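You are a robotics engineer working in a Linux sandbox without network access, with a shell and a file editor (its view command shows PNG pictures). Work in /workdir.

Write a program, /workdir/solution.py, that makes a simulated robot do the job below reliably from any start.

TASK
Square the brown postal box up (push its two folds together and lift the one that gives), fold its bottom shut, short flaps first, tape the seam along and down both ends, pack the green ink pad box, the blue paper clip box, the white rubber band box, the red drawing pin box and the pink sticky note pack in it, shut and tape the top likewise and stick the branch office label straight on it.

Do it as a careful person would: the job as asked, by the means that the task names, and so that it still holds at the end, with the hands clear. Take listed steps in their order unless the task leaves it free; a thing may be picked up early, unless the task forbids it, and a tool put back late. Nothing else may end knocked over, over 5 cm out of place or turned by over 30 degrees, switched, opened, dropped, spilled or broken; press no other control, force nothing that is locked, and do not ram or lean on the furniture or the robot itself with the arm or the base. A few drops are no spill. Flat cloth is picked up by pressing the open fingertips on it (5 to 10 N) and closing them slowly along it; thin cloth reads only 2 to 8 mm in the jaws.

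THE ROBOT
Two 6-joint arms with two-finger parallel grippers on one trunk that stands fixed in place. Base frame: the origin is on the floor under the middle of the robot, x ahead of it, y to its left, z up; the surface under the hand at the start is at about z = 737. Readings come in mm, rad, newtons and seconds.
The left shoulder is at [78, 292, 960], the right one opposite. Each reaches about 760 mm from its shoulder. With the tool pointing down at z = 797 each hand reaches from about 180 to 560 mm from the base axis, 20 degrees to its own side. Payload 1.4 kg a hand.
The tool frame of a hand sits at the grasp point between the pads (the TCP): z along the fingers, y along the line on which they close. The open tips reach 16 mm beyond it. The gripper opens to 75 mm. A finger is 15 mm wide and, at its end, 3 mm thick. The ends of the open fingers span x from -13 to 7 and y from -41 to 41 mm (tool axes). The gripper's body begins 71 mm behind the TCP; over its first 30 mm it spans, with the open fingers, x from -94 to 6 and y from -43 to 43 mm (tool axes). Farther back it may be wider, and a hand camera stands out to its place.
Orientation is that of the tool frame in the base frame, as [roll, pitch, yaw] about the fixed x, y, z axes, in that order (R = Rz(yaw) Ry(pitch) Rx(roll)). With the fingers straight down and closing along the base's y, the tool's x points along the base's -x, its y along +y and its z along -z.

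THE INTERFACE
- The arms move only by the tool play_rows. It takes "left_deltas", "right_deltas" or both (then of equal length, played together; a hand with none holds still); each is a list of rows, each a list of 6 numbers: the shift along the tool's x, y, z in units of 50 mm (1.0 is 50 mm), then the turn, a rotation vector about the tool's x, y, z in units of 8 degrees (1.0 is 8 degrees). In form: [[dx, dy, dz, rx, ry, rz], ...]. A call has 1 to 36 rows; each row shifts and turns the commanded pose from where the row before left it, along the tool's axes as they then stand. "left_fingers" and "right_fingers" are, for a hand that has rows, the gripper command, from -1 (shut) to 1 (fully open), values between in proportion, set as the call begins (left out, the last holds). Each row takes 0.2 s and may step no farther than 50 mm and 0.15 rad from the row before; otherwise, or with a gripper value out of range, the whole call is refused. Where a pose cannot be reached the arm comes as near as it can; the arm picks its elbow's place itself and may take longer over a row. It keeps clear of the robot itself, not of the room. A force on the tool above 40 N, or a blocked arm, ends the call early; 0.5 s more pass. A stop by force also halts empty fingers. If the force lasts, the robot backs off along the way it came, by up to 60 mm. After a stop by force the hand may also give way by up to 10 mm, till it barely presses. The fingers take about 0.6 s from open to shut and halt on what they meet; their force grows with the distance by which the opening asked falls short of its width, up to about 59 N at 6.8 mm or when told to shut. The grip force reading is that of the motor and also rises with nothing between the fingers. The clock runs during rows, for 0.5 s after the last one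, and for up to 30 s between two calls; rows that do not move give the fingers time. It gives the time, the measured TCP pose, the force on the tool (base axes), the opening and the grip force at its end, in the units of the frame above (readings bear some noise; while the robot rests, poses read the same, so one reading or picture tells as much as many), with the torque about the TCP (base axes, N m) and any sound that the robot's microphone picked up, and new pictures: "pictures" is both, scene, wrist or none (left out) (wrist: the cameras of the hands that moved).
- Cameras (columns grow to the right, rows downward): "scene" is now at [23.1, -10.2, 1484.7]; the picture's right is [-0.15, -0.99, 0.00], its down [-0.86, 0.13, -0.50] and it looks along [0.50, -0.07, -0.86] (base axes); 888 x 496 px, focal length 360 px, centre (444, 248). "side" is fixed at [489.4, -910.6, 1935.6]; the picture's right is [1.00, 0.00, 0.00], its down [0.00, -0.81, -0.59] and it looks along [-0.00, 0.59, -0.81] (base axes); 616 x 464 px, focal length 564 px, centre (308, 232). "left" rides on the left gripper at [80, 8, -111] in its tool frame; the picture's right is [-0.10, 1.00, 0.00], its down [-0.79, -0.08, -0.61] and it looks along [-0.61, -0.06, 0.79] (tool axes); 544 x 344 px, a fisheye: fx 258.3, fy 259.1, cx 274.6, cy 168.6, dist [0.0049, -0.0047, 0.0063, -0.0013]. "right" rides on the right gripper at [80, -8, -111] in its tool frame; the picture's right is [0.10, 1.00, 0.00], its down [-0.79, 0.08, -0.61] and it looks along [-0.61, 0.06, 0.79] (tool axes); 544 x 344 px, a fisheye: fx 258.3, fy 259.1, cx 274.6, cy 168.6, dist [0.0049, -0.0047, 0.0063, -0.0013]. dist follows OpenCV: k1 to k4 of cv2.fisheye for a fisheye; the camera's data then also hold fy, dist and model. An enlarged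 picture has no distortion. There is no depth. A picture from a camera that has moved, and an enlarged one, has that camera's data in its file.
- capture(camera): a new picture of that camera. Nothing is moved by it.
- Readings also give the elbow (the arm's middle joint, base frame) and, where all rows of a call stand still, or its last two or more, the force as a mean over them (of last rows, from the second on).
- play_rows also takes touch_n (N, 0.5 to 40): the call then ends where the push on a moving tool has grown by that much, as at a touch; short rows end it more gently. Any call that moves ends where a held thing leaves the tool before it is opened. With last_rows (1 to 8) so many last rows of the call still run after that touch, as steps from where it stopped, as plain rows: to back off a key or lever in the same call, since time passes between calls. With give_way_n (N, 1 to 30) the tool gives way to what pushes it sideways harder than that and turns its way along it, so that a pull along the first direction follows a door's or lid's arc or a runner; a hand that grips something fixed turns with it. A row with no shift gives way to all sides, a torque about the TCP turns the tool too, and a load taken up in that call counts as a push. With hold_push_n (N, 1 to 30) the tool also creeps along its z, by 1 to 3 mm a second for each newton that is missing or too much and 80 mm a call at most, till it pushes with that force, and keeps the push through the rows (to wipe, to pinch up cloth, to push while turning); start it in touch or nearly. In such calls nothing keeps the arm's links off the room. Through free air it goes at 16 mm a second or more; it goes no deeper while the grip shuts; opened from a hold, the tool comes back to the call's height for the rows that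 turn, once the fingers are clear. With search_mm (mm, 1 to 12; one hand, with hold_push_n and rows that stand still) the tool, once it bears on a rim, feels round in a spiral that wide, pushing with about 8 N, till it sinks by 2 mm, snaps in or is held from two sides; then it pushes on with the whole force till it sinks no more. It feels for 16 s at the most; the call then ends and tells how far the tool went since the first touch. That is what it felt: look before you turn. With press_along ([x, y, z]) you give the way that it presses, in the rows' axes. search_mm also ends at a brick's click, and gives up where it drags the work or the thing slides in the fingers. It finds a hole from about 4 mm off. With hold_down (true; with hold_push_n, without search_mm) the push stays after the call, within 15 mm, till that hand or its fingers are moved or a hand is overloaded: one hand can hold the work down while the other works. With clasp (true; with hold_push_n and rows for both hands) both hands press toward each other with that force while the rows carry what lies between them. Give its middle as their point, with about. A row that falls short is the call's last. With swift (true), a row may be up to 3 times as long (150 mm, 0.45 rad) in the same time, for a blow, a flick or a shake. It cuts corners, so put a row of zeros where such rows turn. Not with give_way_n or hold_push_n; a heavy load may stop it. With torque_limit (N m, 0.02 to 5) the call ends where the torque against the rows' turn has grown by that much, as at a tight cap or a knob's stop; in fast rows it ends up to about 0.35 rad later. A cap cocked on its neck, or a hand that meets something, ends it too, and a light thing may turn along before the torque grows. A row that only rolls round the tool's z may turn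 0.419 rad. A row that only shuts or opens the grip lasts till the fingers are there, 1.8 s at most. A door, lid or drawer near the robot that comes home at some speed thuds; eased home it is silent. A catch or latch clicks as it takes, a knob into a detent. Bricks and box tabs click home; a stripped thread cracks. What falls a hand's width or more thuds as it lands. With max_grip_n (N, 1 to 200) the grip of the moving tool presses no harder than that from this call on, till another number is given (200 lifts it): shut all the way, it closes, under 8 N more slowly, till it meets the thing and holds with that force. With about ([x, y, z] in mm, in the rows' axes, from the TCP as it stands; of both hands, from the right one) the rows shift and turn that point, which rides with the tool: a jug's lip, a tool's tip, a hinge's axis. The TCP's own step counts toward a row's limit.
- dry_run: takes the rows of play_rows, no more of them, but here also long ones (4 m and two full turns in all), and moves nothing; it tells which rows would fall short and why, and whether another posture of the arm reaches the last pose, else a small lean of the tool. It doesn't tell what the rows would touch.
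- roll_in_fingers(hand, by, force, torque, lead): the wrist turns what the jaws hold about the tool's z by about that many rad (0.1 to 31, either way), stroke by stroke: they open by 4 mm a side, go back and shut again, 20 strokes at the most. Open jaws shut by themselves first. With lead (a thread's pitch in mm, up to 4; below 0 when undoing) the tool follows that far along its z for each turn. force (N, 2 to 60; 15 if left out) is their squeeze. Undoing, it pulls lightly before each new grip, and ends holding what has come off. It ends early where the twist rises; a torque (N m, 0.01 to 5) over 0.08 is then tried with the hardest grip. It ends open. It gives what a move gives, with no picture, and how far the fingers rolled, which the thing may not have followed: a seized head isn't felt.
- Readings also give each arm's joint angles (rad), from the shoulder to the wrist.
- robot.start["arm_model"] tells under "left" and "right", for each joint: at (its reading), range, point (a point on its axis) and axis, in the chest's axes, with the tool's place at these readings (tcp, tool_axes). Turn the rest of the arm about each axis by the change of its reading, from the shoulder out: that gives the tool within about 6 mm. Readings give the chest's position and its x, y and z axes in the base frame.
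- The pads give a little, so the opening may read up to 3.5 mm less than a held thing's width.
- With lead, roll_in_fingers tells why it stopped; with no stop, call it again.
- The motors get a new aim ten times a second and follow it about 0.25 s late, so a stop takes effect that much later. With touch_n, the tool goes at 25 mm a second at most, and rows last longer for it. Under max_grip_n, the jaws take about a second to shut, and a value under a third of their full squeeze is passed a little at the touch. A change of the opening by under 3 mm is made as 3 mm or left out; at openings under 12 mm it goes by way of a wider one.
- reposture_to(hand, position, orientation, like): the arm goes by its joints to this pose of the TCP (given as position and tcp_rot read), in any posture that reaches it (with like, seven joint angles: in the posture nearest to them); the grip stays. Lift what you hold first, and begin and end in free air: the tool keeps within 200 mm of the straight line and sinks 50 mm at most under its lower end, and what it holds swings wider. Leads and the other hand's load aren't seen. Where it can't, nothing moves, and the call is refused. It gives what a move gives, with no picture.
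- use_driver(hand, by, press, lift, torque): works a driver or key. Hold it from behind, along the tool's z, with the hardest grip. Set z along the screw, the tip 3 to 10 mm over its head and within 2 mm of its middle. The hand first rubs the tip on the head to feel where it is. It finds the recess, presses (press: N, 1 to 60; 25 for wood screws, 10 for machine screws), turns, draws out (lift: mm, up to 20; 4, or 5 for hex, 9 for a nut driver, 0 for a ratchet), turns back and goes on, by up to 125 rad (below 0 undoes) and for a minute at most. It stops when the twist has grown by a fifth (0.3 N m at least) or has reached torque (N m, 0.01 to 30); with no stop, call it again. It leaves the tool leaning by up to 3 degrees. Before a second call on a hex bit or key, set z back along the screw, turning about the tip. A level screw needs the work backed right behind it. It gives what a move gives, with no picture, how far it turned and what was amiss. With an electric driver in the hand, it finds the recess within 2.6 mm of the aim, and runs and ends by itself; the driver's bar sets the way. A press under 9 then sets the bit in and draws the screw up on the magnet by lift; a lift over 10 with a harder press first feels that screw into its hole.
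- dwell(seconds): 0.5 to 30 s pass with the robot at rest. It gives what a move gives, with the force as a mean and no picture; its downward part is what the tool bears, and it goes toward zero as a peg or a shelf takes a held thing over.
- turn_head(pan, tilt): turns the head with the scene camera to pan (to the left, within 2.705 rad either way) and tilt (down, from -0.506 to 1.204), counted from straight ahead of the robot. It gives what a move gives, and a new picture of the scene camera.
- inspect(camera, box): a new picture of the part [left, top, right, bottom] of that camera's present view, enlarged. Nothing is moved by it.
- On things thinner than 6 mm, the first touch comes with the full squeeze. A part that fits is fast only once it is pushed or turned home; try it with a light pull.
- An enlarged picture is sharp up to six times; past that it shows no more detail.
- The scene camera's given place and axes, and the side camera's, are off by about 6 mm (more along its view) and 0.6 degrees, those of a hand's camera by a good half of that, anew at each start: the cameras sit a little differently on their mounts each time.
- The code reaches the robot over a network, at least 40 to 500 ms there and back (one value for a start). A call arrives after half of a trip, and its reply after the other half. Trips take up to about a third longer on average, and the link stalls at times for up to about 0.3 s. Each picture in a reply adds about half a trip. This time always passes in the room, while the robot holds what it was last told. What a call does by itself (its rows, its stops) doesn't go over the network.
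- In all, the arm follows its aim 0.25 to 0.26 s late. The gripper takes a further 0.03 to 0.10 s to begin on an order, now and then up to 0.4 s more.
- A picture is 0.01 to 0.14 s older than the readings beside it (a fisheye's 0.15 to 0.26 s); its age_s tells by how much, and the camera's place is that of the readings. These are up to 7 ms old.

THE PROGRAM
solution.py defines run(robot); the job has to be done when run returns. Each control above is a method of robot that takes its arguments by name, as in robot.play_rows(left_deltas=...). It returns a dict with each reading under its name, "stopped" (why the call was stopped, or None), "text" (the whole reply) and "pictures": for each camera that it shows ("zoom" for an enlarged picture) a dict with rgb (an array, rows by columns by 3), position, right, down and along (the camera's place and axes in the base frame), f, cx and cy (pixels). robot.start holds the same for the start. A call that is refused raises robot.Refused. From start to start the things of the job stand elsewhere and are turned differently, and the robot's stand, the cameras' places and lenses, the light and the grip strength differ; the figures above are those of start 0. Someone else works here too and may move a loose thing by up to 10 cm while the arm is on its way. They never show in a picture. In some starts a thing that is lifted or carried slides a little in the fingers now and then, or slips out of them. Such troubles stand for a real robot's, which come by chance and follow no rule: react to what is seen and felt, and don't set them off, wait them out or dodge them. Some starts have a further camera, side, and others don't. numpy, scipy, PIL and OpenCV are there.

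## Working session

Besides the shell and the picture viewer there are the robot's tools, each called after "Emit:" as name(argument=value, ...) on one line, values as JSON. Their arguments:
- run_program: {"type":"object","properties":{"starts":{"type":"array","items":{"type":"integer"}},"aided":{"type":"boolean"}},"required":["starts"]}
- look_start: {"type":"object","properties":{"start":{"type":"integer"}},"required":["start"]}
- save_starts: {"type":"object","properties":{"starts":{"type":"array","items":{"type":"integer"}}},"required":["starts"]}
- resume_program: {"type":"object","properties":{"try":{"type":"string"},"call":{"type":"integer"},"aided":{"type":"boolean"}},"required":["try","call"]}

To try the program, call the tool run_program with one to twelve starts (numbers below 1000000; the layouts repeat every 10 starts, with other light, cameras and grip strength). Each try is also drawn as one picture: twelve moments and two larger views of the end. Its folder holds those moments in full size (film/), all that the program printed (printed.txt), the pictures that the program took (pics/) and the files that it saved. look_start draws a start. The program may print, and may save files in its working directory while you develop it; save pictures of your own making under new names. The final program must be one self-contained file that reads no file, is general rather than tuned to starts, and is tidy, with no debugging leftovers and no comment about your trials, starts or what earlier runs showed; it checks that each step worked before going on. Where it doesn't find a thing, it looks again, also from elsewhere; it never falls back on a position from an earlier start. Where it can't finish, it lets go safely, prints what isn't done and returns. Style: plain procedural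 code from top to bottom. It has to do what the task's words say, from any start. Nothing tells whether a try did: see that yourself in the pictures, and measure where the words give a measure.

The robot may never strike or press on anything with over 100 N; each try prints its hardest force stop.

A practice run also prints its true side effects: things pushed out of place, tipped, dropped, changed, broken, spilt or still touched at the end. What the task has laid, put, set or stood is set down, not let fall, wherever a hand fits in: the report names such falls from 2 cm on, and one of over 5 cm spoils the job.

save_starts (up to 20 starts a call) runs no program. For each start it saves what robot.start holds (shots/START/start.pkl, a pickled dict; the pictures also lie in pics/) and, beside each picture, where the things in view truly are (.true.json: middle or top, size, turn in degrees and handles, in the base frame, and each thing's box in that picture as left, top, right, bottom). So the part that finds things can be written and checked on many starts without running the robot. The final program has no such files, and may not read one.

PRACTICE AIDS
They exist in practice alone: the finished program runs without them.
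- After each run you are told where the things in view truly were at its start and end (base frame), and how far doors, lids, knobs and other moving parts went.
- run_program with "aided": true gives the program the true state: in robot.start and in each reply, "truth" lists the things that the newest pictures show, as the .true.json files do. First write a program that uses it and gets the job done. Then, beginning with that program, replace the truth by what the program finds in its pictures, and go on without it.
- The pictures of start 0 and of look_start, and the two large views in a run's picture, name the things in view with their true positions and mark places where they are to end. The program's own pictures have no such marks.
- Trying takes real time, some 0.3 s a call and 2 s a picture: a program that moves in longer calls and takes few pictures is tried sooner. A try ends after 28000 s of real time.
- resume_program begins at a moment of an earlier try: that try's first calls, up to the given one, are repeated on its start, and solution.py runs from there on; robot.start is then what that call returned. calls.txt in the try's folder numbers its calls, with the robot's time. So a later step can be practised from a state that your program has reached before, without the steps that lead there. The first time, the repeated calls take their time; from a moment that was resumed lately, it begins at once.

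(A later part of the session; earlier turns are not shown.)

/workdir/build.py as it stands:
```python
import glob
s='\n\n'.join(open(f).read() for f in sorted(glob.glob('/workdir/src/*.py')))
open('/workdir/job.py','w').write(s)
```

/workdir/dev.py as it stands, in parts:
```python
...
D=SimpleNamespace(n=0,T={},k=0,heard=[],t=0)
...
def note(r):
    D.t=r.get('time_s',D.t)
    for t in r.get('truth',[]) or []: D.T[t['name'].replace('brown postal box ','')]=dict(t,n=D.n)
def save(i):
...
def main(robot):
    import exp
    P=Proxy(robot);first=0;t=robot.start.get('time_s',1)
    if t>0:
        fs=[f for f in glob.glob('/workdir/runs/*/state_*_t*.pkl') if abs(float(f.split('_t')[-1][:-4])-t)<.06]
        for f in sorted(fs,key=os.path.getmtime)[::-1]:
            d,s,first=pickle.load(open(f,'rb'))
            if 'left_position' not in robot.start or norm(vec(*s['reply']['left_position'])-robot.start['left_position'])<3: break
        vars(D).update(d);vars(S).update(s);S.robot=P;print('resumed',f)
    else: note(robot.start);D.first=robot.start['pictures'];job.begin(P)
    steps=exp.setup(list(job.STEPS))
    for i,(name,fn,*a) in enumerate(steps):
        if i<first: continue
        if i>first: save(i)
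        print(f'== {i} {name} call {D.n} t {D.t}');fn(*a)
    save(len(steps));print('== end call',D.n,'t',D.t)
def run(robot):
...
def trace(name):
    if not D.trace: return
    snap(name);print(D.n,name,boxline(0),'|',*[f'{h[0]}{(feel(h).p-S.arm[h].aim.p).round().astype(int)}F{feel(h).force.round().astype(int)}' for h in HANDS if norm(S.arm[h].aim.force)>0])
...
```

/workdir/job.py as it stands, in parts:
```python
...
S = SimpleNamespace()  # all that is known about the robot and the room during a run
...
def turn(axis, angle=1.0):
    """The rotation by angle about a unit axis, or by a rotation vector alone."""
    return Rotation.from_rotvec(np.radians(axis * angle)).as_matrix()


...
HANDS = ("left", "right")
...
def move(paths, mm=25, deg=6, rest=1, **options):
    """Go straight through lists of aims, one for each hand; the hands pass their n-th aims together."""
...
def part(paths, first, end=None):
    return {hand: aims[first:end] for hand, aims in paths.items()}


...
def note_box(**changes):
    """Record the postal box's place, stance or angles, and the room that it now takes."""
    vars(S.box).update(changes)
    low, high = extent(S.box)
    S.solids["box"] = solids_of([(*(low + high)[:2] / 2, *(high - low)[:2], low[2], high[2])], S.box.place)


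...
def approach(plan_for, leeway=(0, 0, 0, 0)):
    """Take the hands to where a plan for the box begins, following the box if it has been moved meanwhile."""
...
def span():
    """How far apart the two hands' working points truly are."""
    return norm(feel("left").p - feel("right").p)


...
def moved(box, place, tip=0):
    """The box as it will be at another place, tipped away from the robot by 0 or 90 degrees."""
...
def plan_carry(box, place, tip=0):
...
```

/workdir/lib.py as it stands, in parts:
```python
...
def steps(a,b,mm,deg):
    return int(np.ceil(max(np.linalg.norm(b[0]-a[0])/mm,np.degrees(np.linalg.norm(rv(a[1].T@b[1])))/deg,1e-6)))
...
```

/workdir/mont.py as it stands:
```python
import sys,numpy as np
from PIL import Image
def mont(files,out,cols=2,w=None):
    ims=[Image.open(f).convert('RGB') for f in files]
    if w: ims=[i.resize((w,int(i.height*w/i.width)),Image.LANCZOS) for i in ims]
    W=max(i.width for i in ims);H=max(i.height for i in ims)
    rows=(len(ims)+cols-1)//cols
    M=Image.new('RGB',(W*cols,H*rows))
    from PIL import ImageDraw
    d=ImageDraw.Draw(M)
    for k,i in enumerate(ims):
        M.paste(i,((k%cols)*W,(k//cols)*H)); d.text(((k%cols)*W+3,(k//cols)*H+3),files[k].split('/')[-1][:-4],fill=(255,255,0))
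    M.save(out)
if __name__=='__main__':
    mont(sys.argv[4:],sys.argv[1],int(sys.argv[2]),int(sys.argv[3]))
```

```bash
cd /workdir && cat src/60_square.py src/64_fold.py && sed -n '/^def note_box/,/^def note_homes/p;/^def extent/,/^def /p;/^def look_at_box/,/^def /p' src/55_things.py && cat last.sh outs.sh
```

```text
# ---------------------------------------------------------------- squaring the box up

def approach(plan_for, leeway=(0, 0, 0, 0)):
    """Take the hands to where a plan for the box begins, following the box if it has been moved meanwhile."""
    plan = feasible(plan_for())
    for _ in range(4):
        views, expected = look_from(starts(plan.paths)), S.box.place
        if not fit_box(views + [close_up("scene", S.solids["box"][0].centre, 240)], leeway):
            look_at_box(leeway)
        plan = feasible(plan_for())
        if norm((S.box.place - expected) * (1, 1, 0, 2)) < 12:
            travel(starts(plan.paths), rest=0)
            return plan.paths
    raise Failed("the postal box does not stay in its place")


def fold_tool(hand, lean, tilt):
    """Fingers leaning away from the robot and tilted toward the box, so that one corner of their tips leads."""
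    return turn(Y, -lean) @ turn(X, SIDE[hand] * tilt) @ pointing(0, 90, SIDE[hand] * 15)


def shearing(hand, lean, angle, shift):
    """A hand's aim on its fold, in the lying box's frame, with the walls at this angle and the box shifted."""
    along, onward = sin(angle) * Z - cos(angle) * Y, cos(angle) * Z + sin(angle) * Y
    force = onward * np.interp(angle, (S.box.angles[0], S.box.angles[0] + 18, 112, 135), (0, 4.2, 4.2, 8))
    force -= along * np.interp(angle, (10, 35, 50, 80), (22, 14, 11, 8))
    if hand == "left":
        lift = np.clip((angle - 65) / 15, 0, 1)  # the fingertip would stick if it slid on the table
        point, tilt, force = vec(0, 110, 9 * lift), 30, -force * Y - 2 * (1 - lift) * Z
    else:
        point, tilt = -110 * Y + 150 * along, np.interp(angle, (10, 90), (17, 42))
    return Aim(point + vec(-20, 0, 3.5) + shift, fold_tool(hand, lean, tilt), force, vec(7, SIDE[hand] * 3.5, 16), 0)


def plan_squaring():
    """The box is first nudged away from the tape gun; once its walls stand, it slides into the middle of its space."""
    rest = S.box.angles[0]
    angles = [rest, rest + 8, rest + 18, *np.linspace(max(35, rest + 20), 80, 4), 98, 112, 126, 140]
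    nudge = np.clip(50 - room_round(spot_on(S.box.place, vec(20, -260, 20)), "box"), 0, 15) * Y

    def plan(hand, lean, slide):
        aims = [shearing(hand, lean, angle, slide if angle > 90 else nudge) for angle in angles if hand == "right" or angle < 100]
        hover = shifted(aims[0], vec(0, 5, 40)) if hand == "left" else shifted(aims[0], vec(0, -9, 40) - nudge)._replace(R=fold_tool(hand, lean, 6))
        return rate(paths_on(S.box.place, {hand: [hover] + aims}), ("box", "table"))

    def slid(slide):
        return both(lambda hand: easiest((plan(hand, lean, slide) for lean in (15, 22, 28, 34, 40, 45)), enough=4))
    return easiest(map(slid, (vec(0, -75, 0), vec(0, -100, 0), vec(-20, -120, 0))), enough=4)


def span():
    """How far apart the two hands' working points truly are."""
    return norm(feel("left").p - feel("right").p)


def feel_table(hovers):
    """Touch the table under hovering hands. Returns by how much each hand finds it higher than it was seen."""
    floors = {hand: shifted(aim, (S.table + 7 * abs(aim.R[2, 1]) - aim.p[2]) * Z) for hand, aim in hovers.items()}
    move({hand: [shifted(aim, 16 * Z)] for hand, aim in floors.items()}, mm=12)
    settle(*floors)
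    move({hand: [aim, pushing(aim, -4 * Z)] for hand, aim in floors.items()}, mm=6, rest=2)
    rise = {hand: feel(hand).p[2] - aim.p[2] for hand, aim in floors.items()}
    print("   rise", np.array(list(rise.values())))  # DEV
    if abs(rise["left"]) > 7:
        move({hand: [aim] for hand, aim in hovers.items()})
        raise Failed("the table is not where it was seen")
    return {hand: np.clip(rise.get(hand, rise["left"]), rise["left"] - 2.5, rise["left"] + 1.5) for hand in HANDS}


def folds_give(paths, offset):
    """Push the folds together and lift the right one. The walls rise only if the fingertip bears right in its crease."""
    contact = {"left": paths["left"][1], "right": paths["right"][1]._replace(p=paths["right"][1].p + offset * Z)}
    beside = shifted(paths["right"][0], (contact["right"].p - paths["right"][0].p) * Z)
    move({"left": [shifted(contact["left"], 2 * Z), pushing(contact["left"], -3 * Z)], "right": [beside]}, mm=8)
    settle("right", within=0.6)
    move({"right": [shifted(contact["right"], NIL), pushing(contact["right"], 6 * unit(contact["right"].force))]}, mm=4)
    print("   offset", offset, "span %.1f" % span(), feel("right").p - contact["right"].p, feel("left").p - contact["left"].p)  # DEV
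    if abs(span() - norm(contact["left"].p - contact["right"].p)) < 9:
        move({hand: [contact[hand]] + aims[2:5] for hand, aims in paths.items()}, mm=8)
        height = min(feel("right").p[2] - contact["left"].p[2], 150)
        diagonal = np.hypot(220 + np.sqrt(150**2 - height**2), height)
        print("   height %.1f diagonal %.1f span %.1f" % (height, diagonal, span()), feel("right").p - S.arm["right"].aim.p, feel("right").force)  # DEV
        if height > 60 and abs(span() - diagonal) < height**2 / 1000:
            return True
        move({hand: aims[3:1:-1] for hand, aims in paths.items()}, mm=12)
    move({hand: [shifted(contact[hand], NIL), aims[0]] for hand, aims in paths.items()}, mm=12)
    return False


def fold_past_square(paths):
    """The card springs back, so the walls are taken well past square before they are let go."""
    left, right = paths["left"][-1], paths["right"]
    trace("35")  # DEV
    move(part(paths, 5, 8), mm=14); trace("80")  # DEV
    move(part(paths, 8, 9), mm=14); trace("98")  # DEV
    note_box(place=S.box.place + np.r_[(left.p - paths["left"][1].p)[:2], 0, 0], angles=vec(90, 0, 0, 0))
    move({"left": [shifted(left, turn(Z, S.box.place[3]) @ vec(0, y, z)) for y, z in ((10, 5), (70, 55), (130, 95))]}, rest=0)
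    trace("alone")  # DEV
    move({"right": right[9:]}, mm=14, rest=2)
    trace("over")  # DEV
    easing = zip(right[:6:-1], (3, 0, 3, 15, 40), (6, 4, 2, 0, 0))
    move({"right": [pushing(shifted(aim, rise * Z), -press * Z) for aim, rise, press in easing]}, mm=12)


def square_up():
    for offset in (0.7, -0.8, 2.2, -2.3, 3.7, 0, 1.5, -1.5):
        paths = approach(plan_squaring, (min(S.box.angles[0] - 2, 5), 0, 0, 0))
        rise = feel_table(starts(paths) if S.box.angles[0] < 6 else {"left": paths["left"][0]})
        paths = {hand: [aim._replace(p=aim.p + rise[hand] * Z) for aim in aims] for hand, aims in paths.items()}
        S.table += (rise["left"] + rise["right"]) / 2
        if folds_give(paths, offset):
            fold_past_square(paths)
        note_box(angles=vec(60, 0, 0, 0))
        look_at_box((58, 0, 0, 0))
        if S.box.angles[0] > 65:
            return
    raise Failed("the flat box did not open")
# ---------------------------------------------------------------- folding the flaps
# Aims are in the box's frame, from the middle of its walls. A flap's angle is 0 when it stands and 90 when it is shut.

def forking(hand, lean, short, gap=75, roll=15, depth=30):
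    """Jaws astride the far flap and rolled with it; the inner fingertip bears on the short flap, depth from the far wall."""
    inward = SIDE[hand] * Y
    outside = sin(short) * Z - cos(short) * inward
    point = vec(76.7 - depth, 0, 41.5) - 111.7 * inward + np.interp(short, (20, 90), (60, 42)) * (cos(short) * Z + sin(short) * inward)
    tool = axes(cos(lean) * (sin(roll) * X - cos(roll) * Z) + sin(lean) * inward, -inward)
    return Aim(point + 5 * outside, tool, -outside * np.interp(short, (-5, 15, 90), (0, 5, 7)), vec(0, SIDE[hand] * (gap / 2 + 2), 16), gap)


def pinching(hand, lean, roll, radius, along, gap, press=0):
    """Jaws round the far flap from its end."""
    inward, down = SIDE[hand] * Y, sin(roll) * X - cos(roll) * Z
    return Aim(vec(76.7, 0, 45.5) - along * inward - radius * down, axes(cos(lean) * down + sin(lean) * inward, down), -press * Z, TIP, gap)


def on_flap(side, angle, radius, along):
    """A point just outside the near (side -1) or far (side 1) long flap."""
    return vec(side * (76.7 - radius * sin(angle) + 6 * cos(angle)), along, 45.5 + radius * cos(angle) + 6 * sin(angle))


def closing_near(angle, heading, dip):
    slope, force = np.interp(angle, (10, 80, 90), (0, 70, 90)), np.interp(angle, (-10, 0, 10, 50, 90), (0, 5, 8, 8, 14))
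    point = on_flap(-1, angle, np.interp(angle, (30, 90), (65, 50)), np.interp(angle, (40, 90), (50, 0)))
    return Aim(point, pointing(heading, dip), force * (cos(slope) * X - sin(slope) * Z), TIP, 0)


def closing_far(angle, heading, dip):
    slope, force = np.interp(angle, (30, 90), (35, 90)), np.interp(angle, (25, 60, 85, 90), (0, 7, 10, 15))
    point = on_flap(1, angle, np.interp(angle, (30, 90), (62, 42)), 85)
    return Aim(point, pointing(heading, dip), -force * (cos(slope) * X + sin(slope) * Z), vec(0, 39, 16), 75)


def plan_on(box, hand, paths, touching=("box",)):
    """The easiest of one hand's paths, given from the middle of the box's walls."""
    return easiest(rate(paths_on(box.place + vec(0, 0, middle(box), 0), {hand: aims}), touching) for aims in paths)


def plan_short_flaps(box):
    def path(hand, lean):
        aims = [forking(hand, lean, short) for short in (-22, -5, 15, 35, 55, 75, 97)]
        aims += [forking(hand, lean, 97, *stage) for stage in ((50, 15, 28), (25, 22, 18), (25, 42, 16), (20, 62, 14), (8, 62, 14))]
        return [shifted(aims[0], 30 * Z - 10 * SIDE[hand] * Y)] + aims
    return both(lambda hand: plan_on(box, hand, (path(hand, lean) for lean in (64, 58, 53))))


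def plan_near_flap(box):
    styles = by_preference((50, 35, 65), (40, 30, 50))
    return plan_on(box, "right", ([closing_near(angle, *style) for angle in (-25, -10, 0, 10, 30, 50, 70, 80, 90)] for style in styles))


def plan_far_flap(box):
    def path(heading, dip):
        aims = [closing_far(angle, heading, dip) for angle in (10, 25, 45, 60, 75, 85, 90)]
        return [shifted(aims[0], 25 * Z)] + aims
    return plan_on(box, "left", (path(*style) for style in by_preference((-70, -60, -85), (40, 30, 48))))


def resisting(aim, pushes):
    """An aim held against the level part of the other hand's pushes."""
    return [pushing(aim, aim.force - push.force * (X + Y)) for push in pushes]


def fold_flaps():
    """Fold the short flaps flat, bring the far flap over them to hold them, then crease both long flaps shut."""
    paths = approach(lambda: plan_short_flaps(S.box), (8, 8, 8, 8))
    place = S.box.place + vec(0, 0, middle(S.box), 0)
    move(part(paths, 1, 8), mm=9, rest=2)
    trace("short")  # DEV
    move(part(paths, 8), mm=5, deg=5)
    trace("rolled")  # DEV
    note_box(angles=vec(90, 0, 60, 90))
    # The left hand keeps hold of the far flap, so that the box stays put while the right one pushes the near flap.
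    lean = np.degrees(np.arcsin(S.arm["right"].aim.R[:, 2] @ level(place[3] + 90)))
    move(paths_on(place, {"left": [pinching("left", 80, 60, 28, 86, gap, 4) for gap in (11, 0)]}), mm=5, deg=3, rest=2)
    move(paths_on(place, {"right": [pinching("right", lean, 59, 20, along, 17) for along in (72, 145)]}), mm=18)
    trace("out")  # DEV
    near = feasible(plan_near_flap(S.box)).paths["right"]
    travel({"right": near[0]}, rest=0)
    move({"right": near, "left": resisting(S.arm["left"].aim, near)}, mm=7)
    trace("near")  # DEV
    letting_go = ((80, 50, 28, 88), (80, 38, 30, 95), (75, 32, 32, 115), (75, 32, 35, 145))
    move(paths_on(place, {"left": [pinching("left", *stage, 26) for stage in letting_go]}), mm=18)
    note_box(angles=vec(90, 90, 30, 90))
    trace("left out")  # DEV
    far = feasible(plan_far_flap(S.box)).paths["left"]
    travel({"left": far[0]}, rest=0)
    move({"left": far, "right": resisting(near[-1], far)}, mm=7)
    trace("far")  # DEV
    shut = all(abs(feel(hand).p[2] - S.arm[hand].aim.p[2]) < 10 for hand in HANDS)
    move({hand: [shifted(S.arm[hand].aim, rise * Z) for rise in (0, 75)] for hand in HANDS}, mm=10)
    note_box(angles=vec(90, 52, 52, 90))
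    trace("free")  # DEV
    if not shut:
        raise Failed("the long flaps did not go down")
def extent(box):
    """The least and the greatest corner of the postal box, in its own frame."""
    corners = carton(box.lying, box.lower_flaps)(box.angles[None]).reshape(-1, 3)
    return corners.min(0), corners.max(0)


def note_box(**changes):
def note_box(**changes):
    """Record the postal box's place, stance or angles, and the room that it now takes."""
    vars(S.box).update(changes)
    low, high = extent(S.box)
    S.solids["box"] = solids_of([(*(low + high)[:2] / 2, *(high - low)[:2], low[2], high[2])], S.box.place)


def tints(view):
    """Each pixel's tint and, third, its brightness, all against the wood and card in the picture."""
    tone = cv2.transform(np.log(cv2.blur(view.rgb, (3, 3)) + np.float32(10)), np.array([(1, -1, 0), (0, -1, 1), [1 / 3] * 3]))
    wood = (abs(tone[..., 0] - 0.2) < 0.13) & (abs(tone[..., 1] + 0.33) < 0.18)
    return tone - (np.median(tone[wood], 0) if wood.any() else np.float32([0.19, -0.32, 4.85]))


def likeness(view, tint):
    """How much each pixel looks like a tint, from 0 to 1."""
    tone = tints(view)
    if tint == WHITE:
        return np.exp(-(norm(tone[..., :2] - tint) / 0.13) ** 2) * np.clip(3 * tone[..., 2] + 0.7, 0, 1)
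    strength = np.clip(tone[..., :2] @ tint / dot(vec(*tint), tint), 0.65, 1.4)
    return np.exp(-(norm(tone[..., :2] - strength[..., None] * tint) / 0.16) ** 2)


def best_views(views, point, count):
    """The views that show most of what is round a point, and largest."""
    def worth(view):
        pixels = project(view, circle(point, 35)[None])
        return sample(np.float32(~arm_mask(view)), pixels).mean() ** 3 * cv2.contourArea(np.float32(pixels[0])) ** 0.5
    return sorted(views, key=worth)[-count:]


def find(thing, views, near, reach, rise=3):
    """The place of a thing within reach of a point on its ground, or None if the pictures do not show it."""
    cell = max(2, reach // 170)
    steps = np.arange(-reach - 170, reach + 170, cell)
    grid = near + steps[:, None, None] * Y + steps[:, None] * X
    raised = grid + np.mean([patch[0, 2] for patch in thing.patches]) * Z
    votes = seen = 0
    for view in views:
        shown = ~arm_mask(view)
        laid = sample(np.float32(np.dstack([likeness(view, thing.tint) * shown, shown])), project(view, raised))
        steepness = unit(view.p - raised)[..., 2] ** 2
        votes, seen = votes + laid[..., 0] * steepness, seen + laid[..., 1] * steepness
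    votes = np.float32(votes / (seen + 0.05))
    best, guess = 0.25, None
    for yaw in range(-180, 180, 6) if thing is GUN else range(-90, 90, 6):
        inside = np.zeros((170 // cell * 2 + 1,) * 2, np.float32)
        for patch in thing.patches:
            cv2.fillConvexPoly(inside, np.int32((patch @ turn(Z, -yaw))[:, :2] / cell + len(inside) / 2), 1)
        around = cv2.dilate(inside, np.ones((12 // cell * 2 + 1,) * 2)) - inside
        match = cv2.filter2D(votes, -1, inside / inside.sum() - around / around.sum()) * (norm(grid - near) <= reach)
        if match.max() > best:
            best, guess = match.max(), np.r_[grid.reshape(-1, 3)[match.argmax()], yaw]
    if guess is None:
        return None
    chosen = best_views(views, spot_on(guess, thing.patches[0].mean(0)), 5)
    place, quality = fit(chosen, lambda values: np.array([thing.faces]), guess, vec(5 + rise, 5 + rise, rise, 7), 300)
    print("   find", thing.name[:5], place, "m %.2f q %.2f" % (best, quality)) if rise < 10 or best < .45 or quality < .25 else None  # DEV
    return place if quality > 0.12 else None


VIEWPOINTS = by_preference((66, 58, 50, 42, 34, 26), (0, -15, 15, -30), (0, -30, 30), (0, 40, 80))


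def viewpoint(hand, point, reach, attempt=0):
    """An aim from which a hand sees a point; each further attempt gives another one."""
    ahead = azimuth(point - SHOULDER[hand])

    def plan(dip, swing, roll, back):
        heading = ahead + SIDE[hand] * swing + (0, 25, -25)[attempt % 3]
        return rate({hand: [looking_at(point, reach + back + 40 * attempt, heading, dip, heading + 180 + SIDE[hand] * roll)]})
    return feasible(easiest(itertools.starmap(plan, VIEWPOINTS), enough=15)).paths[hand][0]


def look_for(thing, hand, attempts=3):
    """Find a thing anew near where it was last seen, from several sides if need be."""
    last = S.place[thing.name]
    for attempt in range(attempts):
        views = look_from({hand: viewpoint(hand, last[:3] + 40 * Z, 290, attempt)})
        place = find(thing, views + [close_up("scene", last[:3], 240)], last[:3], 130 + 60 * attempt)
        if place is not None:
            return note(thing, place)
    raise Failed(f"the {thing.name} was not found")


def fit_box(views, leeway, reach=110, spin=30):
    """Fit the postal box to the pictures; leeway is that of its angles. Tells whether it was found."""
    guess = np.r_[S.box.place[:2], S.table, S.box.place[3], S.box.angles]
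    values, quality = fit(views, carton(S.box.lying, S.box.lower_flaps), guess, np.r_[reach, reach, 3, spin, leeway], int(reach * spin * 2))
    print("   box", values[[0, 1, 3, 4, 5, 6, 7]].round().astype(int), "moved", (values - guess)[[0, 1, 3]].round().astype(int), "q %.2f" % quality, end=" ")  # DEV
    if quality > 0.12:
        note_box(place=vec(*values[:2], S.table, values[3]), angles=values[4:])
    return quality > 0.12


def look_at_box(leeway=(0, 0, 0, 0), hands=HANDS):
def look_at_box(leeway=(0, 0, 0, 0), hands=HANDS):
    """Find the postal box anew, from several sides if need be."""
    """Find the postal box anew, from several sides if need be."""
    for attempt in range(3):
    for attempt in range(3):
        middle = S.solids["box"][0].centre
        middle = S.solids["box"][0].centre
        views = look_from({hand: viewpoint(hand, middle, 380, attempt) for hand in hands})
        views = look_from({hand: viewpoint(hand, middle, 380, attempt) for hand in hands})
        if fit_box(views + [close_up("scene", middle, 240)], leeway, 110 + 30 * attempt, 30 + 20 * attempt):
        if fit_box(views + [close_up("scene", middle, 240)], leeway, 110 + 30 * attempt, 30 + 20 * attempt):
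            return
            return
    raise Failed("the postal box was not found as it should stand")
    raise Failed("the postal box was not found as it should stand")




def card_solid(points):
def card_solid(points):
    """The leaning instruction card, from the spots that stand high over the table."""
    points = points[(points[:, 2] > S.table + 90) & (points[:, 0] > 450)]
    if len(points) < 20:
        return S.solids["card"]
    trios = np.random.default_rng(0).choice(points, (300, 3))
    normals = unit(np.cross(trios[:, 1] - trios[:, 0], trios[:, 2] - trios[:, 0]) + 1e-6)
    on_plane = abs(dot(points - trios[:, :1], normals[:, None])) < 6
    points = points[on_plane[on_plane.sum(1).argmax()]]
    R = axes(np.linalg.svd(points - points.mean(0))[2][2], Z)
    low, high = (points @ R).min(0) - vec(130, 30, 3), (points @ R).max(0) + vec(30, 30, 3)
    face = Solid(R @ (low + high) / 2, R, (high - low) / 2)
    back = R[:, 2] * np.sign(R[0, 2])
    return [face._replace(centre=face.centre + 60 * back, half=face.half + 60 * Z)]


def survey():
    """Look round with both hands, calibrate, and find everything on the table."""
    views = []
    for angles in SURVEY:
        poses = {hand: posture(hand, vec(*angles)) for hand in HANDS}
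        views += look_from({hand: Aim(pose.p, pose.R, at=NIL) for hand, pose in poses.items()})
        if angles[1] < 0:  # with the arms drawn back, the scene camera sees most
            views += [close_up("scene", WORK_AREA + side * Y, 300) for side in (-250, 250)]
    S.views = views  # DEV
    take_stock(views, calibrate(views))


def take_stock(views, points):
    """Find the table, the things of the job and what stands round them in the survey's pictures."""
    low = points[abs(points[:, 2] - WORK_AREA[2] - 10) < 60, 2]
    ground = np.r_[WORK_AREA[:2], np.percentile(low, 7) - BOARD_HEIGHT]
    for thing in (GREEN_BOX, BLUE_BOX, PINK_PACK, RED_BOX, WHITE_BOX, GUN, LABEL):
        known = [S.place[good.name][:3] for good in GOODS if good.name in S.place]
        near, reach = (np.mean(known, 0), 220) if known and thing in GOODS else (ground + BOARD_HEIGHT * Z * (thing in GOODS), 680)
        place = find(thing, views, near, reach, rise=12)
        if place is None:
            raise Failed(f"the {thing.name} was not found")
        note(thing, place)
    S.table = np.median([S.place[good.name][2] - BOARD_HEIGHT for good in GOODS] + 2 * [S.place[GUN.name][2], S.place[LABEL.name][2]])
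    S.solids["card"] = card_solid(points)
    goods = np.array([S.place[good.name] for good in GOODS])
    board = np.r_[goods[:, :2].mean(0), S.table, np.median(goods[:, 3])]
    S.solids["wall"] = solids_of([(0, 410, 2000, 400, -500, 1000)], board)  # the room may end not far beyond the goods
    S.box = SimpleNamespace(place=vec(*(0.6 * board + 0.4 * S.place[GUN.name])[:3], 0), lying=True, lower_flaps=0, angles=vec(2, 0, 0, 0))
    if not fit_box(best_views(views, S.box.place[:3] - 75 * Y, 5), (0, 0, 0, 0), 200, 45):
        raise Failed("the flat postal box was not found")
    note_homes()


def note_homes():
#!/bin/bash
# last.sh cols width glob...
d=$(ls -dt /workdir/runs/*/ | head -1); cd $d; echo $d; cat out.txt
if [ $# -gt 0 ]; then c=$1; w=$2; shift; shift; python3 /workdir/mont.py /workdir/v/a.png $c $w $(ls -tr $@); fi
#!/bin/bash
# outs.sh [tail n]: out.txt of all starts of the newest run
n=$(ls /workdir/runs | tail -1 | cut -d_ -f1); for d in /workdir/runs/${n}_*; do echo "## $(basename $d)"; tail -${1:-200} $d/out.txt; done
```

```bash
cd /workdir && cat runs/018_start6/exp.txt | head -70; cat runs/043_start6/out.txt | tail -20
```

```text
from lib import *
def run(robot):
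    init(robot,('016_start6',81))
    tz=742;u=hv(-87);w=np.cross(Z,u);C=A(454.5,48.5,820.5);B=np.c_[u,w,Z]
    gp=A(-10,-104,80);gR=rot(X,-20)@frame(A(-sn(25),cs(25),0),x=A(cs(25),sn(25),0))
    T=lambda C,B,b=0:(C+B@gp,B@rot(X,b)@gR)
    C1=A(375,-40,tz+121.5)
    def K(s,lift):
        Bk=rot(Z,-3*s)@rot(u,-90*s)@B;c=C+(C1-C)*s;c[2]=tz+121.5*sn(90*s)+78.5*cs(90*s)+lift
        return T(c,Bk,20*s)
    play({'right':chain('right',[K(s,12) for s in np.linspace(0,1,11)],15,5)})
    go(8,right=K(1,-4));p,R=S.des['right'];play({'right':[(p,R)]*3},right_fingers=-.3);go(right=(p+45*Z-20*Y,rot(Y,-15)@R))
    look('stood',C1,170,['side'])
    def at(h,a):
        s=SG[h];d=s*Y;H=C1-111.7*d+41.5*Z
        return tip(H+60*(Z*cs(a)+d*sn(a))+5*(Z*sn(a)-d*cs(a)),frame(-Z+.65*d+.35*X,x=-X))
    go(**{h:(at(h,-20)[0]+50*Z,at(h,-20)[1]) for h in BASE},left_fingers=-1,right_fingers=-1);go(**{h:at(h,-20) for h in BASE});a0=-20
    for a1 in (20,45,90,115,140):
        play({h:[at(h,a) for a in np.linspace(a0,a1,12)]+[at(h,a1)]*2 for h in BASE});show(f'{a1}');look(f'f{a1}',C1+40*Z,150,['side'])
        play({h:[at(h,a) for a in np.linspace(a1,-5,8)]+[at(h,-5)]*2 for h in BASE});a0=-5;zoom('side',C1,150);boxstate('rel')
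    look('end',C1+40*Z,150,['side'])
   ease 1
   ease 1
   box [464 -42   5  83   0   0   0] moved [-2 -1  0] q 0.21 43    true [3.9 2.2 2.6] yaw+0.3 w=82
   ease 0
   span 227.3 [(array([ 0.4, -1.8, -1.5]), array([  0.5, -10. ,   0.5])), (array([-2.1,  0.7, -2.5]), array([-0.8, 10.9,  0.6]))]
   span 167.5 [(array([-12.9, -28.1,   8.5]), array([-1.9, -0.1,  0.8])), (array([ 2.5, 36.7, 41.7]), array([-1.3, -0.8, -2.4]))]
== 3 folding its bottom call 47 t 112.2
   box [498 -49   2  90   4  -3  -7] moved [45 -4  8] q 0.01 50    true [ -4.7 -17.6 -39.7] yaw+6.6 w=50
   box [ 355 -136    1   88    1    5    0] moved [-97 -91   7] q 0.00 52    true [ -4.8 -17.6 -39.7] yaw+6.6 w=50
   box [ 352 -124    1   87    1    8    8] moved [-100  -79    6] q 0.01 54    true [ -4.9 -17.5 -39.6] yaw+6.7 w=50
   box [ 433 -186    1   79    1    0   -7] moved [ -19 -141    6] q 0.01 56    true [ -4.9 -17.5 -39.6] yaw+6.7 w=50
56 143.6   File "/workdir/job.py", line 1333, in fold_flaps
    paths = approach(lambda: plan_short_flaps(S.box), (8, 8, 8, 8))
  File "/workdir/job.py", line 1063, in approach
    look_at_box(leeway)
    ~~~~~~~~~~~^^^^^^^^
  File "/workdir/job.py", line 994, in look_at_box
    raise Failed("the postal box was not found as it should stand")
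job.Failed: the postal box was not found as it should stand
```

```bash
cd /workdir && cat > exp.py <<'EOF'
from dev import *
def carry(place, tip=0):
    paths = approach(lambda: plan_carry(S.box, place, tip))
    print({h:(paths[h][2].R.T@turn(Z,S.box.place[3])).round(2).tolist() for h in HANDS})
    move(part(paths, 1, 3), mm=10)
    trace('clasp')
    for i in range(3,len(paths['left'])-2):
        move(part(paths, i, i+1), mm=12, deg=5);trace('c%d'%i);print(span())
    note_box(**vars(moved(S.box, place, tip)))
    move(part(paths, -2), mm=10);trace('end')
job.carry=carry
def setup(steps):
    return steps[:3]
EOF
python3 build.py
```

```text
(no output)
```

Emit:
resume_program(try="043_start6", call=40, aided=true)

```text
start 6: the program ran to its end; ended at 86 s after 0 calls; force stops 0; side effects: none; picture: runs/044_start6/film.png
truly, at the start (base frame, mm): brown postal box middle [453.0, 29.0, 744.0], turned -87.0 degrees; green ink pad box middle [482.0, 236.0, 761.0], turned 87.0 degrees; brown postal box inside top [413.0, 27.0, 820.0], turned -87.0 degrees; blue paper clip box middle [592.0, 231.0, 763.0], turned 87.0 degrees; white rubber band box middle [418.0, 329.0, 765.0], turned 87.0 degrees; red drawing pin box middle [600.0, 320.0, 764.0], turned 87.0 degrees; pink sticky note pack middle [512.0, 324.0, 766.0], turned 87.0 degrees; branch office label middle [492.0, -503.0, 817.0], turned -90.0 degrees; brown postal box back bottom flap middle [377.0, -125.0, 753.0], turned to 0.0 degrees (shut 90.0, open 0.0); brown postal box right bottom flap middle [383.0, -160.0, 746.0], turned to -0.0 degrees (shut 90.0, open 0.0); goods board middle [506.0, 280.0, 746.0], turned 87.0 degrees; brown postal box front bottom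 flap middle [369.0, 25.0, 744.0], turned to 0.0 degrees (shut 90.0, open 0.0); brown postal box left bottom flap middle [371.0, 60.0, 750.0], turned to 0.0 degrees (shut 90.0, open 0.0); brown postal box back wall middle [461.0, -120.0, 753.0], turned to 178.0 degrees (shut 90.0, open 0.0); brown postal box right wall middle [463.0, -156.0, 746.0], turned to 2.0 degrees (shut 90.0, open 0.0); brown postal box left wall middle [451.0, 64.0, 750.0], turned to 2.0 degrees (shut 90.0, open 0.0)
truly, at the end (base frame, mm): brown postal box middle [468.0, -39.0, 744.0], turned -85.0 degrees; green ink pad box middle [482.0, 236.0, 761.0], turned 87.0 degrees; brown postal box inside top [429.0, -43.0, 820.0], turned -85.0 degrees; blue paper clip box middle [592.0, 231.0, 763.0], turned 87.0 degrees; white rubber band box middle [418.0, 329.0, 765.0], turned 87.0 degrees; red drawing pin box middle [600.0, 320.0, 764.0], turned 87.0 degrees; pink sticky note pack middle [512.0, 324.0, 766.0], turned 87.0 degrees; branch office label middle [492.0, -503.0, 817.0], turned -90.0 degrees; brown postal box back bottom flap middle [386.0, -65.0, 896.0], turned to 0.0 degrees (shut 90.0, open 0.0); brown postal box back wall middle [470.0, -58.0, 896.0], turned to 97.4 degrees (shut 90.0, open 0.0); brown postal box left bottom flap middle [380.0, 56.0, 820.0], turned to 0.0 degrees (shut 90.0, open 0.0); brown postal box right bottom flap middle [399.0, -167.0, 819.0], turned to -0.0 degrees (shut 90.0, open 0.0); brown postal box left wall middle [460.0, 63.0, 820.0], turned to 82.6 degrees (shut 90.0, open 0.0); brown postal box back top flap middle [553.0, -51.0, 896.0], turned to 0.0 degrees (shut 90.0, open 0.0); brown postal box right wall middle [478.0, -160.0, 820.0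], turned to 82.6 degrees (shut 90.0, open 0.0); brown postal box left top flap middle [540.0, 69.0, 820.0], turned to 0.0 degrees (shut 90.0, open 0.0)
truly, parts that move: brown postal box back bottom flap turns from 90 (shut) to 0 (open) degrees: 0 at the start, 0 to 0 on the way, 0 at the end; brown postal box right bottom flap turns from 90 (shut) to 0 (open) degrees: -0 at the start, -0 to -0 on the way, -0 at the end; brown postal box front bottom flap turns from 90 (shut) to 0 (open) degrees: 0 at the start, 0 to 0.2 on the way, 0.2 at the end; brown postal box left bottom flap turns from 90 (shut) to 0 (open) degrees: 0 at the start, 0 to 0 on the way, 0 at the end; brown postal box back wall turns from 90 (shut) to 0 (open) degrees: 178 at the start, 45 to 178 on the way, 97.4 at the end; brown postal box right wall turns from 90 (shut) to 0 (open) degrees: 2 at the start, 2 to 135 on the way, 82.6 at the end; brown postal box left wall turns from 90 (shut) to 0 (open) degrees: 2 at the start, 2 to 135 on the way, 82.6 at the end; brown postal box right top flap turns from 90 (shut) to 0 (open) degrees: -0 at the start, -0 to -0 on the way, -0 at the end
```

```bash
cd /workdir && ./last.sh; ls runs/043_start6/*.pkl; grep == runs/043_start6/out.txt; sed -n '38,46p' runs/043_start6/calls.txt | cut -c1-120
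```

```text
/workdir/runs/044_start6/
0 0 UnboundLocalError: cannot access local variable 'd' where it is not associated with a value

runs/043_start6/fit_016.pkl
runs/043_start6/fit_040.pkl
runs/043_start6/fit_043.pkl
runs/043_start6/fit_050.pkl
runs/043_start6/fit_052.pkl
runs/043_start6/fit_054.pkl
runs/043_start6/fit_056.pkl
runs/043_start6/state_02_40_t86.1.pkl
runs/043_start6/state_03_47_t112.2.pkl
== 1 squaring the box up call 14 t 45.2
== 2 standing it bottom up call 40 t 86.1
== 3 folding its bottom call 47 t 112.2
38 82.6 s play_rows
39 86.1 s play_rows
40 86.2 s inspect
41 98.2 s play_rows
42 99.5 s play_rows
43 99.6 s inspect
44 102.2 s play_rows
45 104.2 s play_rows
46 110.2 s play_rows
```

```bash
cd /workdir && python3 - <<'EOF'
s=open('dev.py').read()
s=s.replace("    D.t=r.get('time_s',D.t)\n","    if 'time_s' in r: D.t=r['time_s'];D.m=D.n\n")
s=s.replace("vars(D).update(d);vars(S).update(s);","vars(D).update(d);D.n=getattr(D,'m',D.n-1);vars(S).update(s);")
s=s.replace("print(f'== {i} {name} call {D.n} t {D.t}')","print(f'== {i} {name} call {getattr(D,\"m\",D.n)} t {D.t}')").replace("print('== end call',D.n,","print('== end call',D.m,")
open('dev.py','w').write(s)
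EOF
sed -n '12,16p' runs/039_start6/calls.txt
```

```text
12 37.5 s play_rows
13 40.2 s play_rows
14 45.2 s play_rows
15 77.0 s play_rows
16 77.1 s inspect
```

Emit:
resume_program(try="043_start6", call=39, aided=true)

```text
start 6: the program ran to its end; ended at 118 s after 24 calls; force stops 0; side effects: post carton back top is still touched; picture: runs/045_start6/film.png
truly, at the start (base frame, mm): brown postal box middle [453.0, 29.0, 744.0], turned -87.0 degrees; green ink pad box middle [482.0, 236.0, 761.0], turned 87.0 degrees; brown postal box inside top [413.0, 27.0, 820.0], turned -87.0 degrees; blue paper clip box middle [592.0, 231.0, 763.0], turned 87.0 degrees; white rubber band box middle [418.0, 329.0, 765.0], turned 87.0 degrees; red drawing pin box middle [600.0, 320.0, 764.0], turned 87.0 degrees; pink sticky note pack middle [512.0, 324.0, 766.0], turned 87.0 degrees; branch office label middle [492.0, -503.0, 817.0], turned -90.0 degrees; brown postal box back bottom flap middle [377.0, -125.0, 753.0], turned to 0.0 degrees (shut 90.0, open 0.0); brown postal box right bottom flap middle [383.0, -160.0, 746.0], turned to -0.0 degrees (shut 90.0, open 0.0); goods board middle [506.0, 280.0, 746.0], turned 87.0 degrees; brown postal box front bottom flap middle [369.0, 25.0, 744.0], turned to 0.0 degrees (shut 90.0, open 0.0); brown postal box left bottom flap middle [371.0, 60.0, 750.0], turned to 0.0 degrees (shut 90.0, open 0.0); brown postal box back wall middle [461.0, -120.0, 753.0], turned to 178.0 degrees (shut 90.0, open 0.0); brown postal box right wall middle [463.0, -156.0, 746.0], turned to 2.0 degrees (shut 90.0, open 0.0); brown postal box left wall middle [451.0, 64.0, 750.0], turned to 2.0 degrees (shut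 90.0, open 0.0)
truly, at the end (base frame, mm): brown postal box middle [449.0, 3.0, 744.0], turned -92.0 degrees; green ink pad box middle [482.0, 236.0, 761.0], turned 87.0 degrees; brown postal box inside top [410.0, 4.0, 820.0], turned -92.0 degrees; blue paper clip box middle [592.0, 231.0, 763.0], turned 87.0 degrees; white rubber band box middle [418.0, 329.0, 765.0], turned 87.0 degrees; red drawing pin box middle [600.0, 320.0, 764.0], turned 87.0 degrees; pink sticky note pack middle [512.0, 324.0, 766.0], turned 87.0 degrees; branch office label middle [492.0, -503.0, 817.0], turned -90.0 degrees; brown postal box left top flap middle [531.0, 66.0, 806.0], turned to 0.0 degrees (shut 90.0, open 0.0); brown postal box right wall middle [445.0, -155.0, 803.0], turned to 51.6 degrees (shut 90.0, open 0.0); brown postal box left wall middle [451.0, 68.0, 806.0], turned to 51.7 degrees (shut 90.0, open 0.0); brown postal box right top flap middle [525.0, -157.0, 803.0], turned to -0.0 degrees (shut 90.0, open 0.0); brown postal box back wall middle [447.0, -90.0, 865.0], turned to 128.4 degrees (shut 90.0, open 0.0); brown postal box back top flap middle [530.0, -92.0, 864.0], turned to 1.8 degrees (shut 90.0, open 0.0); brown postal box right bottom flap middle [365.0, -152.0, 803.0], turned to -0.0 degrees (shut 90.0, open 0.0); brown postal box left bottom flap middle [371.0, 70.0, 806.0], turned to 0.0 degrees (shut 90.0, open 0.0)
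truly, parts that move: brown postal box back bottom flap turns from 90 (shut) to 0 (open) degrees: 0 at the start, 0 to 0.2 on the way, 0.2 at the end; brown postal box right bottom flap turns from 90 (shut) to 0 (open) degrees: -0 at the start, -0 to -0 on the way, -0 at the end; brown postal box front bottom flap turns from 90 (shut) to 0 (open) degrees: 0 at the start, 0 to 0.2 on the way, 0.2 at the end; brown postal box left bottom flap turns from 90 (shut) to 0 (open) degrees: 0 at the start, 0 to 0 on the way, 0 at the end; brown postal box back wall turns from 90 (shut) to 0 (open) degrees: 178 at the start, 45 to 178 on the way, 128.4 at the end; brown postal box right wall turns from 90 (shut) to 0 (open) degrees: 2 at the start, 2 to 135 on the way, 51.6 at the end; brown postal box left wall turns from 90 (shut) to 0 (open) degrees: 2 at the start, 2 to 135 on the way, 51.7 at the end; brown postal box right top flap turns from 90 (shut) to 0 (open) degrees: -0 at the start, -0 to -0 on the way, -0 at the end
```

```bash
cd /workdir && ./last.sh 5 320 '0*.png'
```

```text
/workdir/runs/045_start6/
resumed /workdir/runs/043_start6/state_02_40_t86.1.pkl
== 2 standing it bottom up call 39 t 86.1
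   ease 1
   ease 1
   box [466 -40   4  83   0   0   0] moved [0 0 0] q 0.22 42    true [1.8 1.  2.6] yaw+0.4 w=82
   ease 1
{'left': [[-0.82, -0.53, 0.22], [-0.26, -0.0, -0.97], [0.51, -0.85, -0.14]], 'right': [[-0.68, 0.71, 0.18], [0.26, 0.0, 0.97], [0.68, 0.71, -0.18]]}
45 clasp [5.1 0.2 2.4] yaw+0.7 w=89 | l[ 0 -2 -1]F[  0 -10   0] r[-2  0 -4]F[-1 11  0]
47 c3 [1.8 3.2 8.9] yaw+0.8 TILT2 w=88 | l[-3 -1 -6]F[  0 -10   0] r[-3  1 -2]F[-1 10  0]
227.32726579117121
49 c4 [ 2.3  5.6 40.1] yaw-2.0 TILT15 w=87 | l[ 1  1 -6]F[ -1 -10   0] r[-3  5  4]F[-2  9 -2]
226.02381077448865
51 c5 [-8.2 58.6 48.3] yaw+3.6 TILT31 w=54 | l[-16 -21  11]F[-1 -1 -2] r[-18  30   8]F[-3 -1  1]
179.414258717488
53 c6 [-14.1  42.8   2.5] yaw-6.1 w=78 | l[-17 -24  12]F[-1 -1  0] r[-17  34  16]F[-1 -2  0]
171.73834029025784
55 c7 [-14.1  42.8   2.5] yaw-6.1 w=78 | l[-16 -26  12]F[-3  1  0] r[-14  35  19]F[-1 -1  0]
168.6837593943409
57 c8 [-14.1  42.7   2.5] yaw-6.0 w=78 | l[-13 -27  10]F[ 0 -1  0] r[-7 36 20]F[-1 -2  0]
166.33163003323304
59 c9 [-13.3  42.6   3. ] yaw-6.3 w=75 | l[ -7 -32  29]F[-1  0 -2] r[-2 34 21]F[ 0 -1  1]
163.24727178536892
61 c10 [-13.8  42.8   2.9] yaw-6.1 w=73 bt=3 | l[ -8 -35  39]F[ 0  0 -3] r[ 0 36 30]F[ 0 -1 -1]
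158.53682873676425
63 end [ -8.1  47.7 -39.6] yaw+4.1 w=51 |
== end call 62 t 117.4
```

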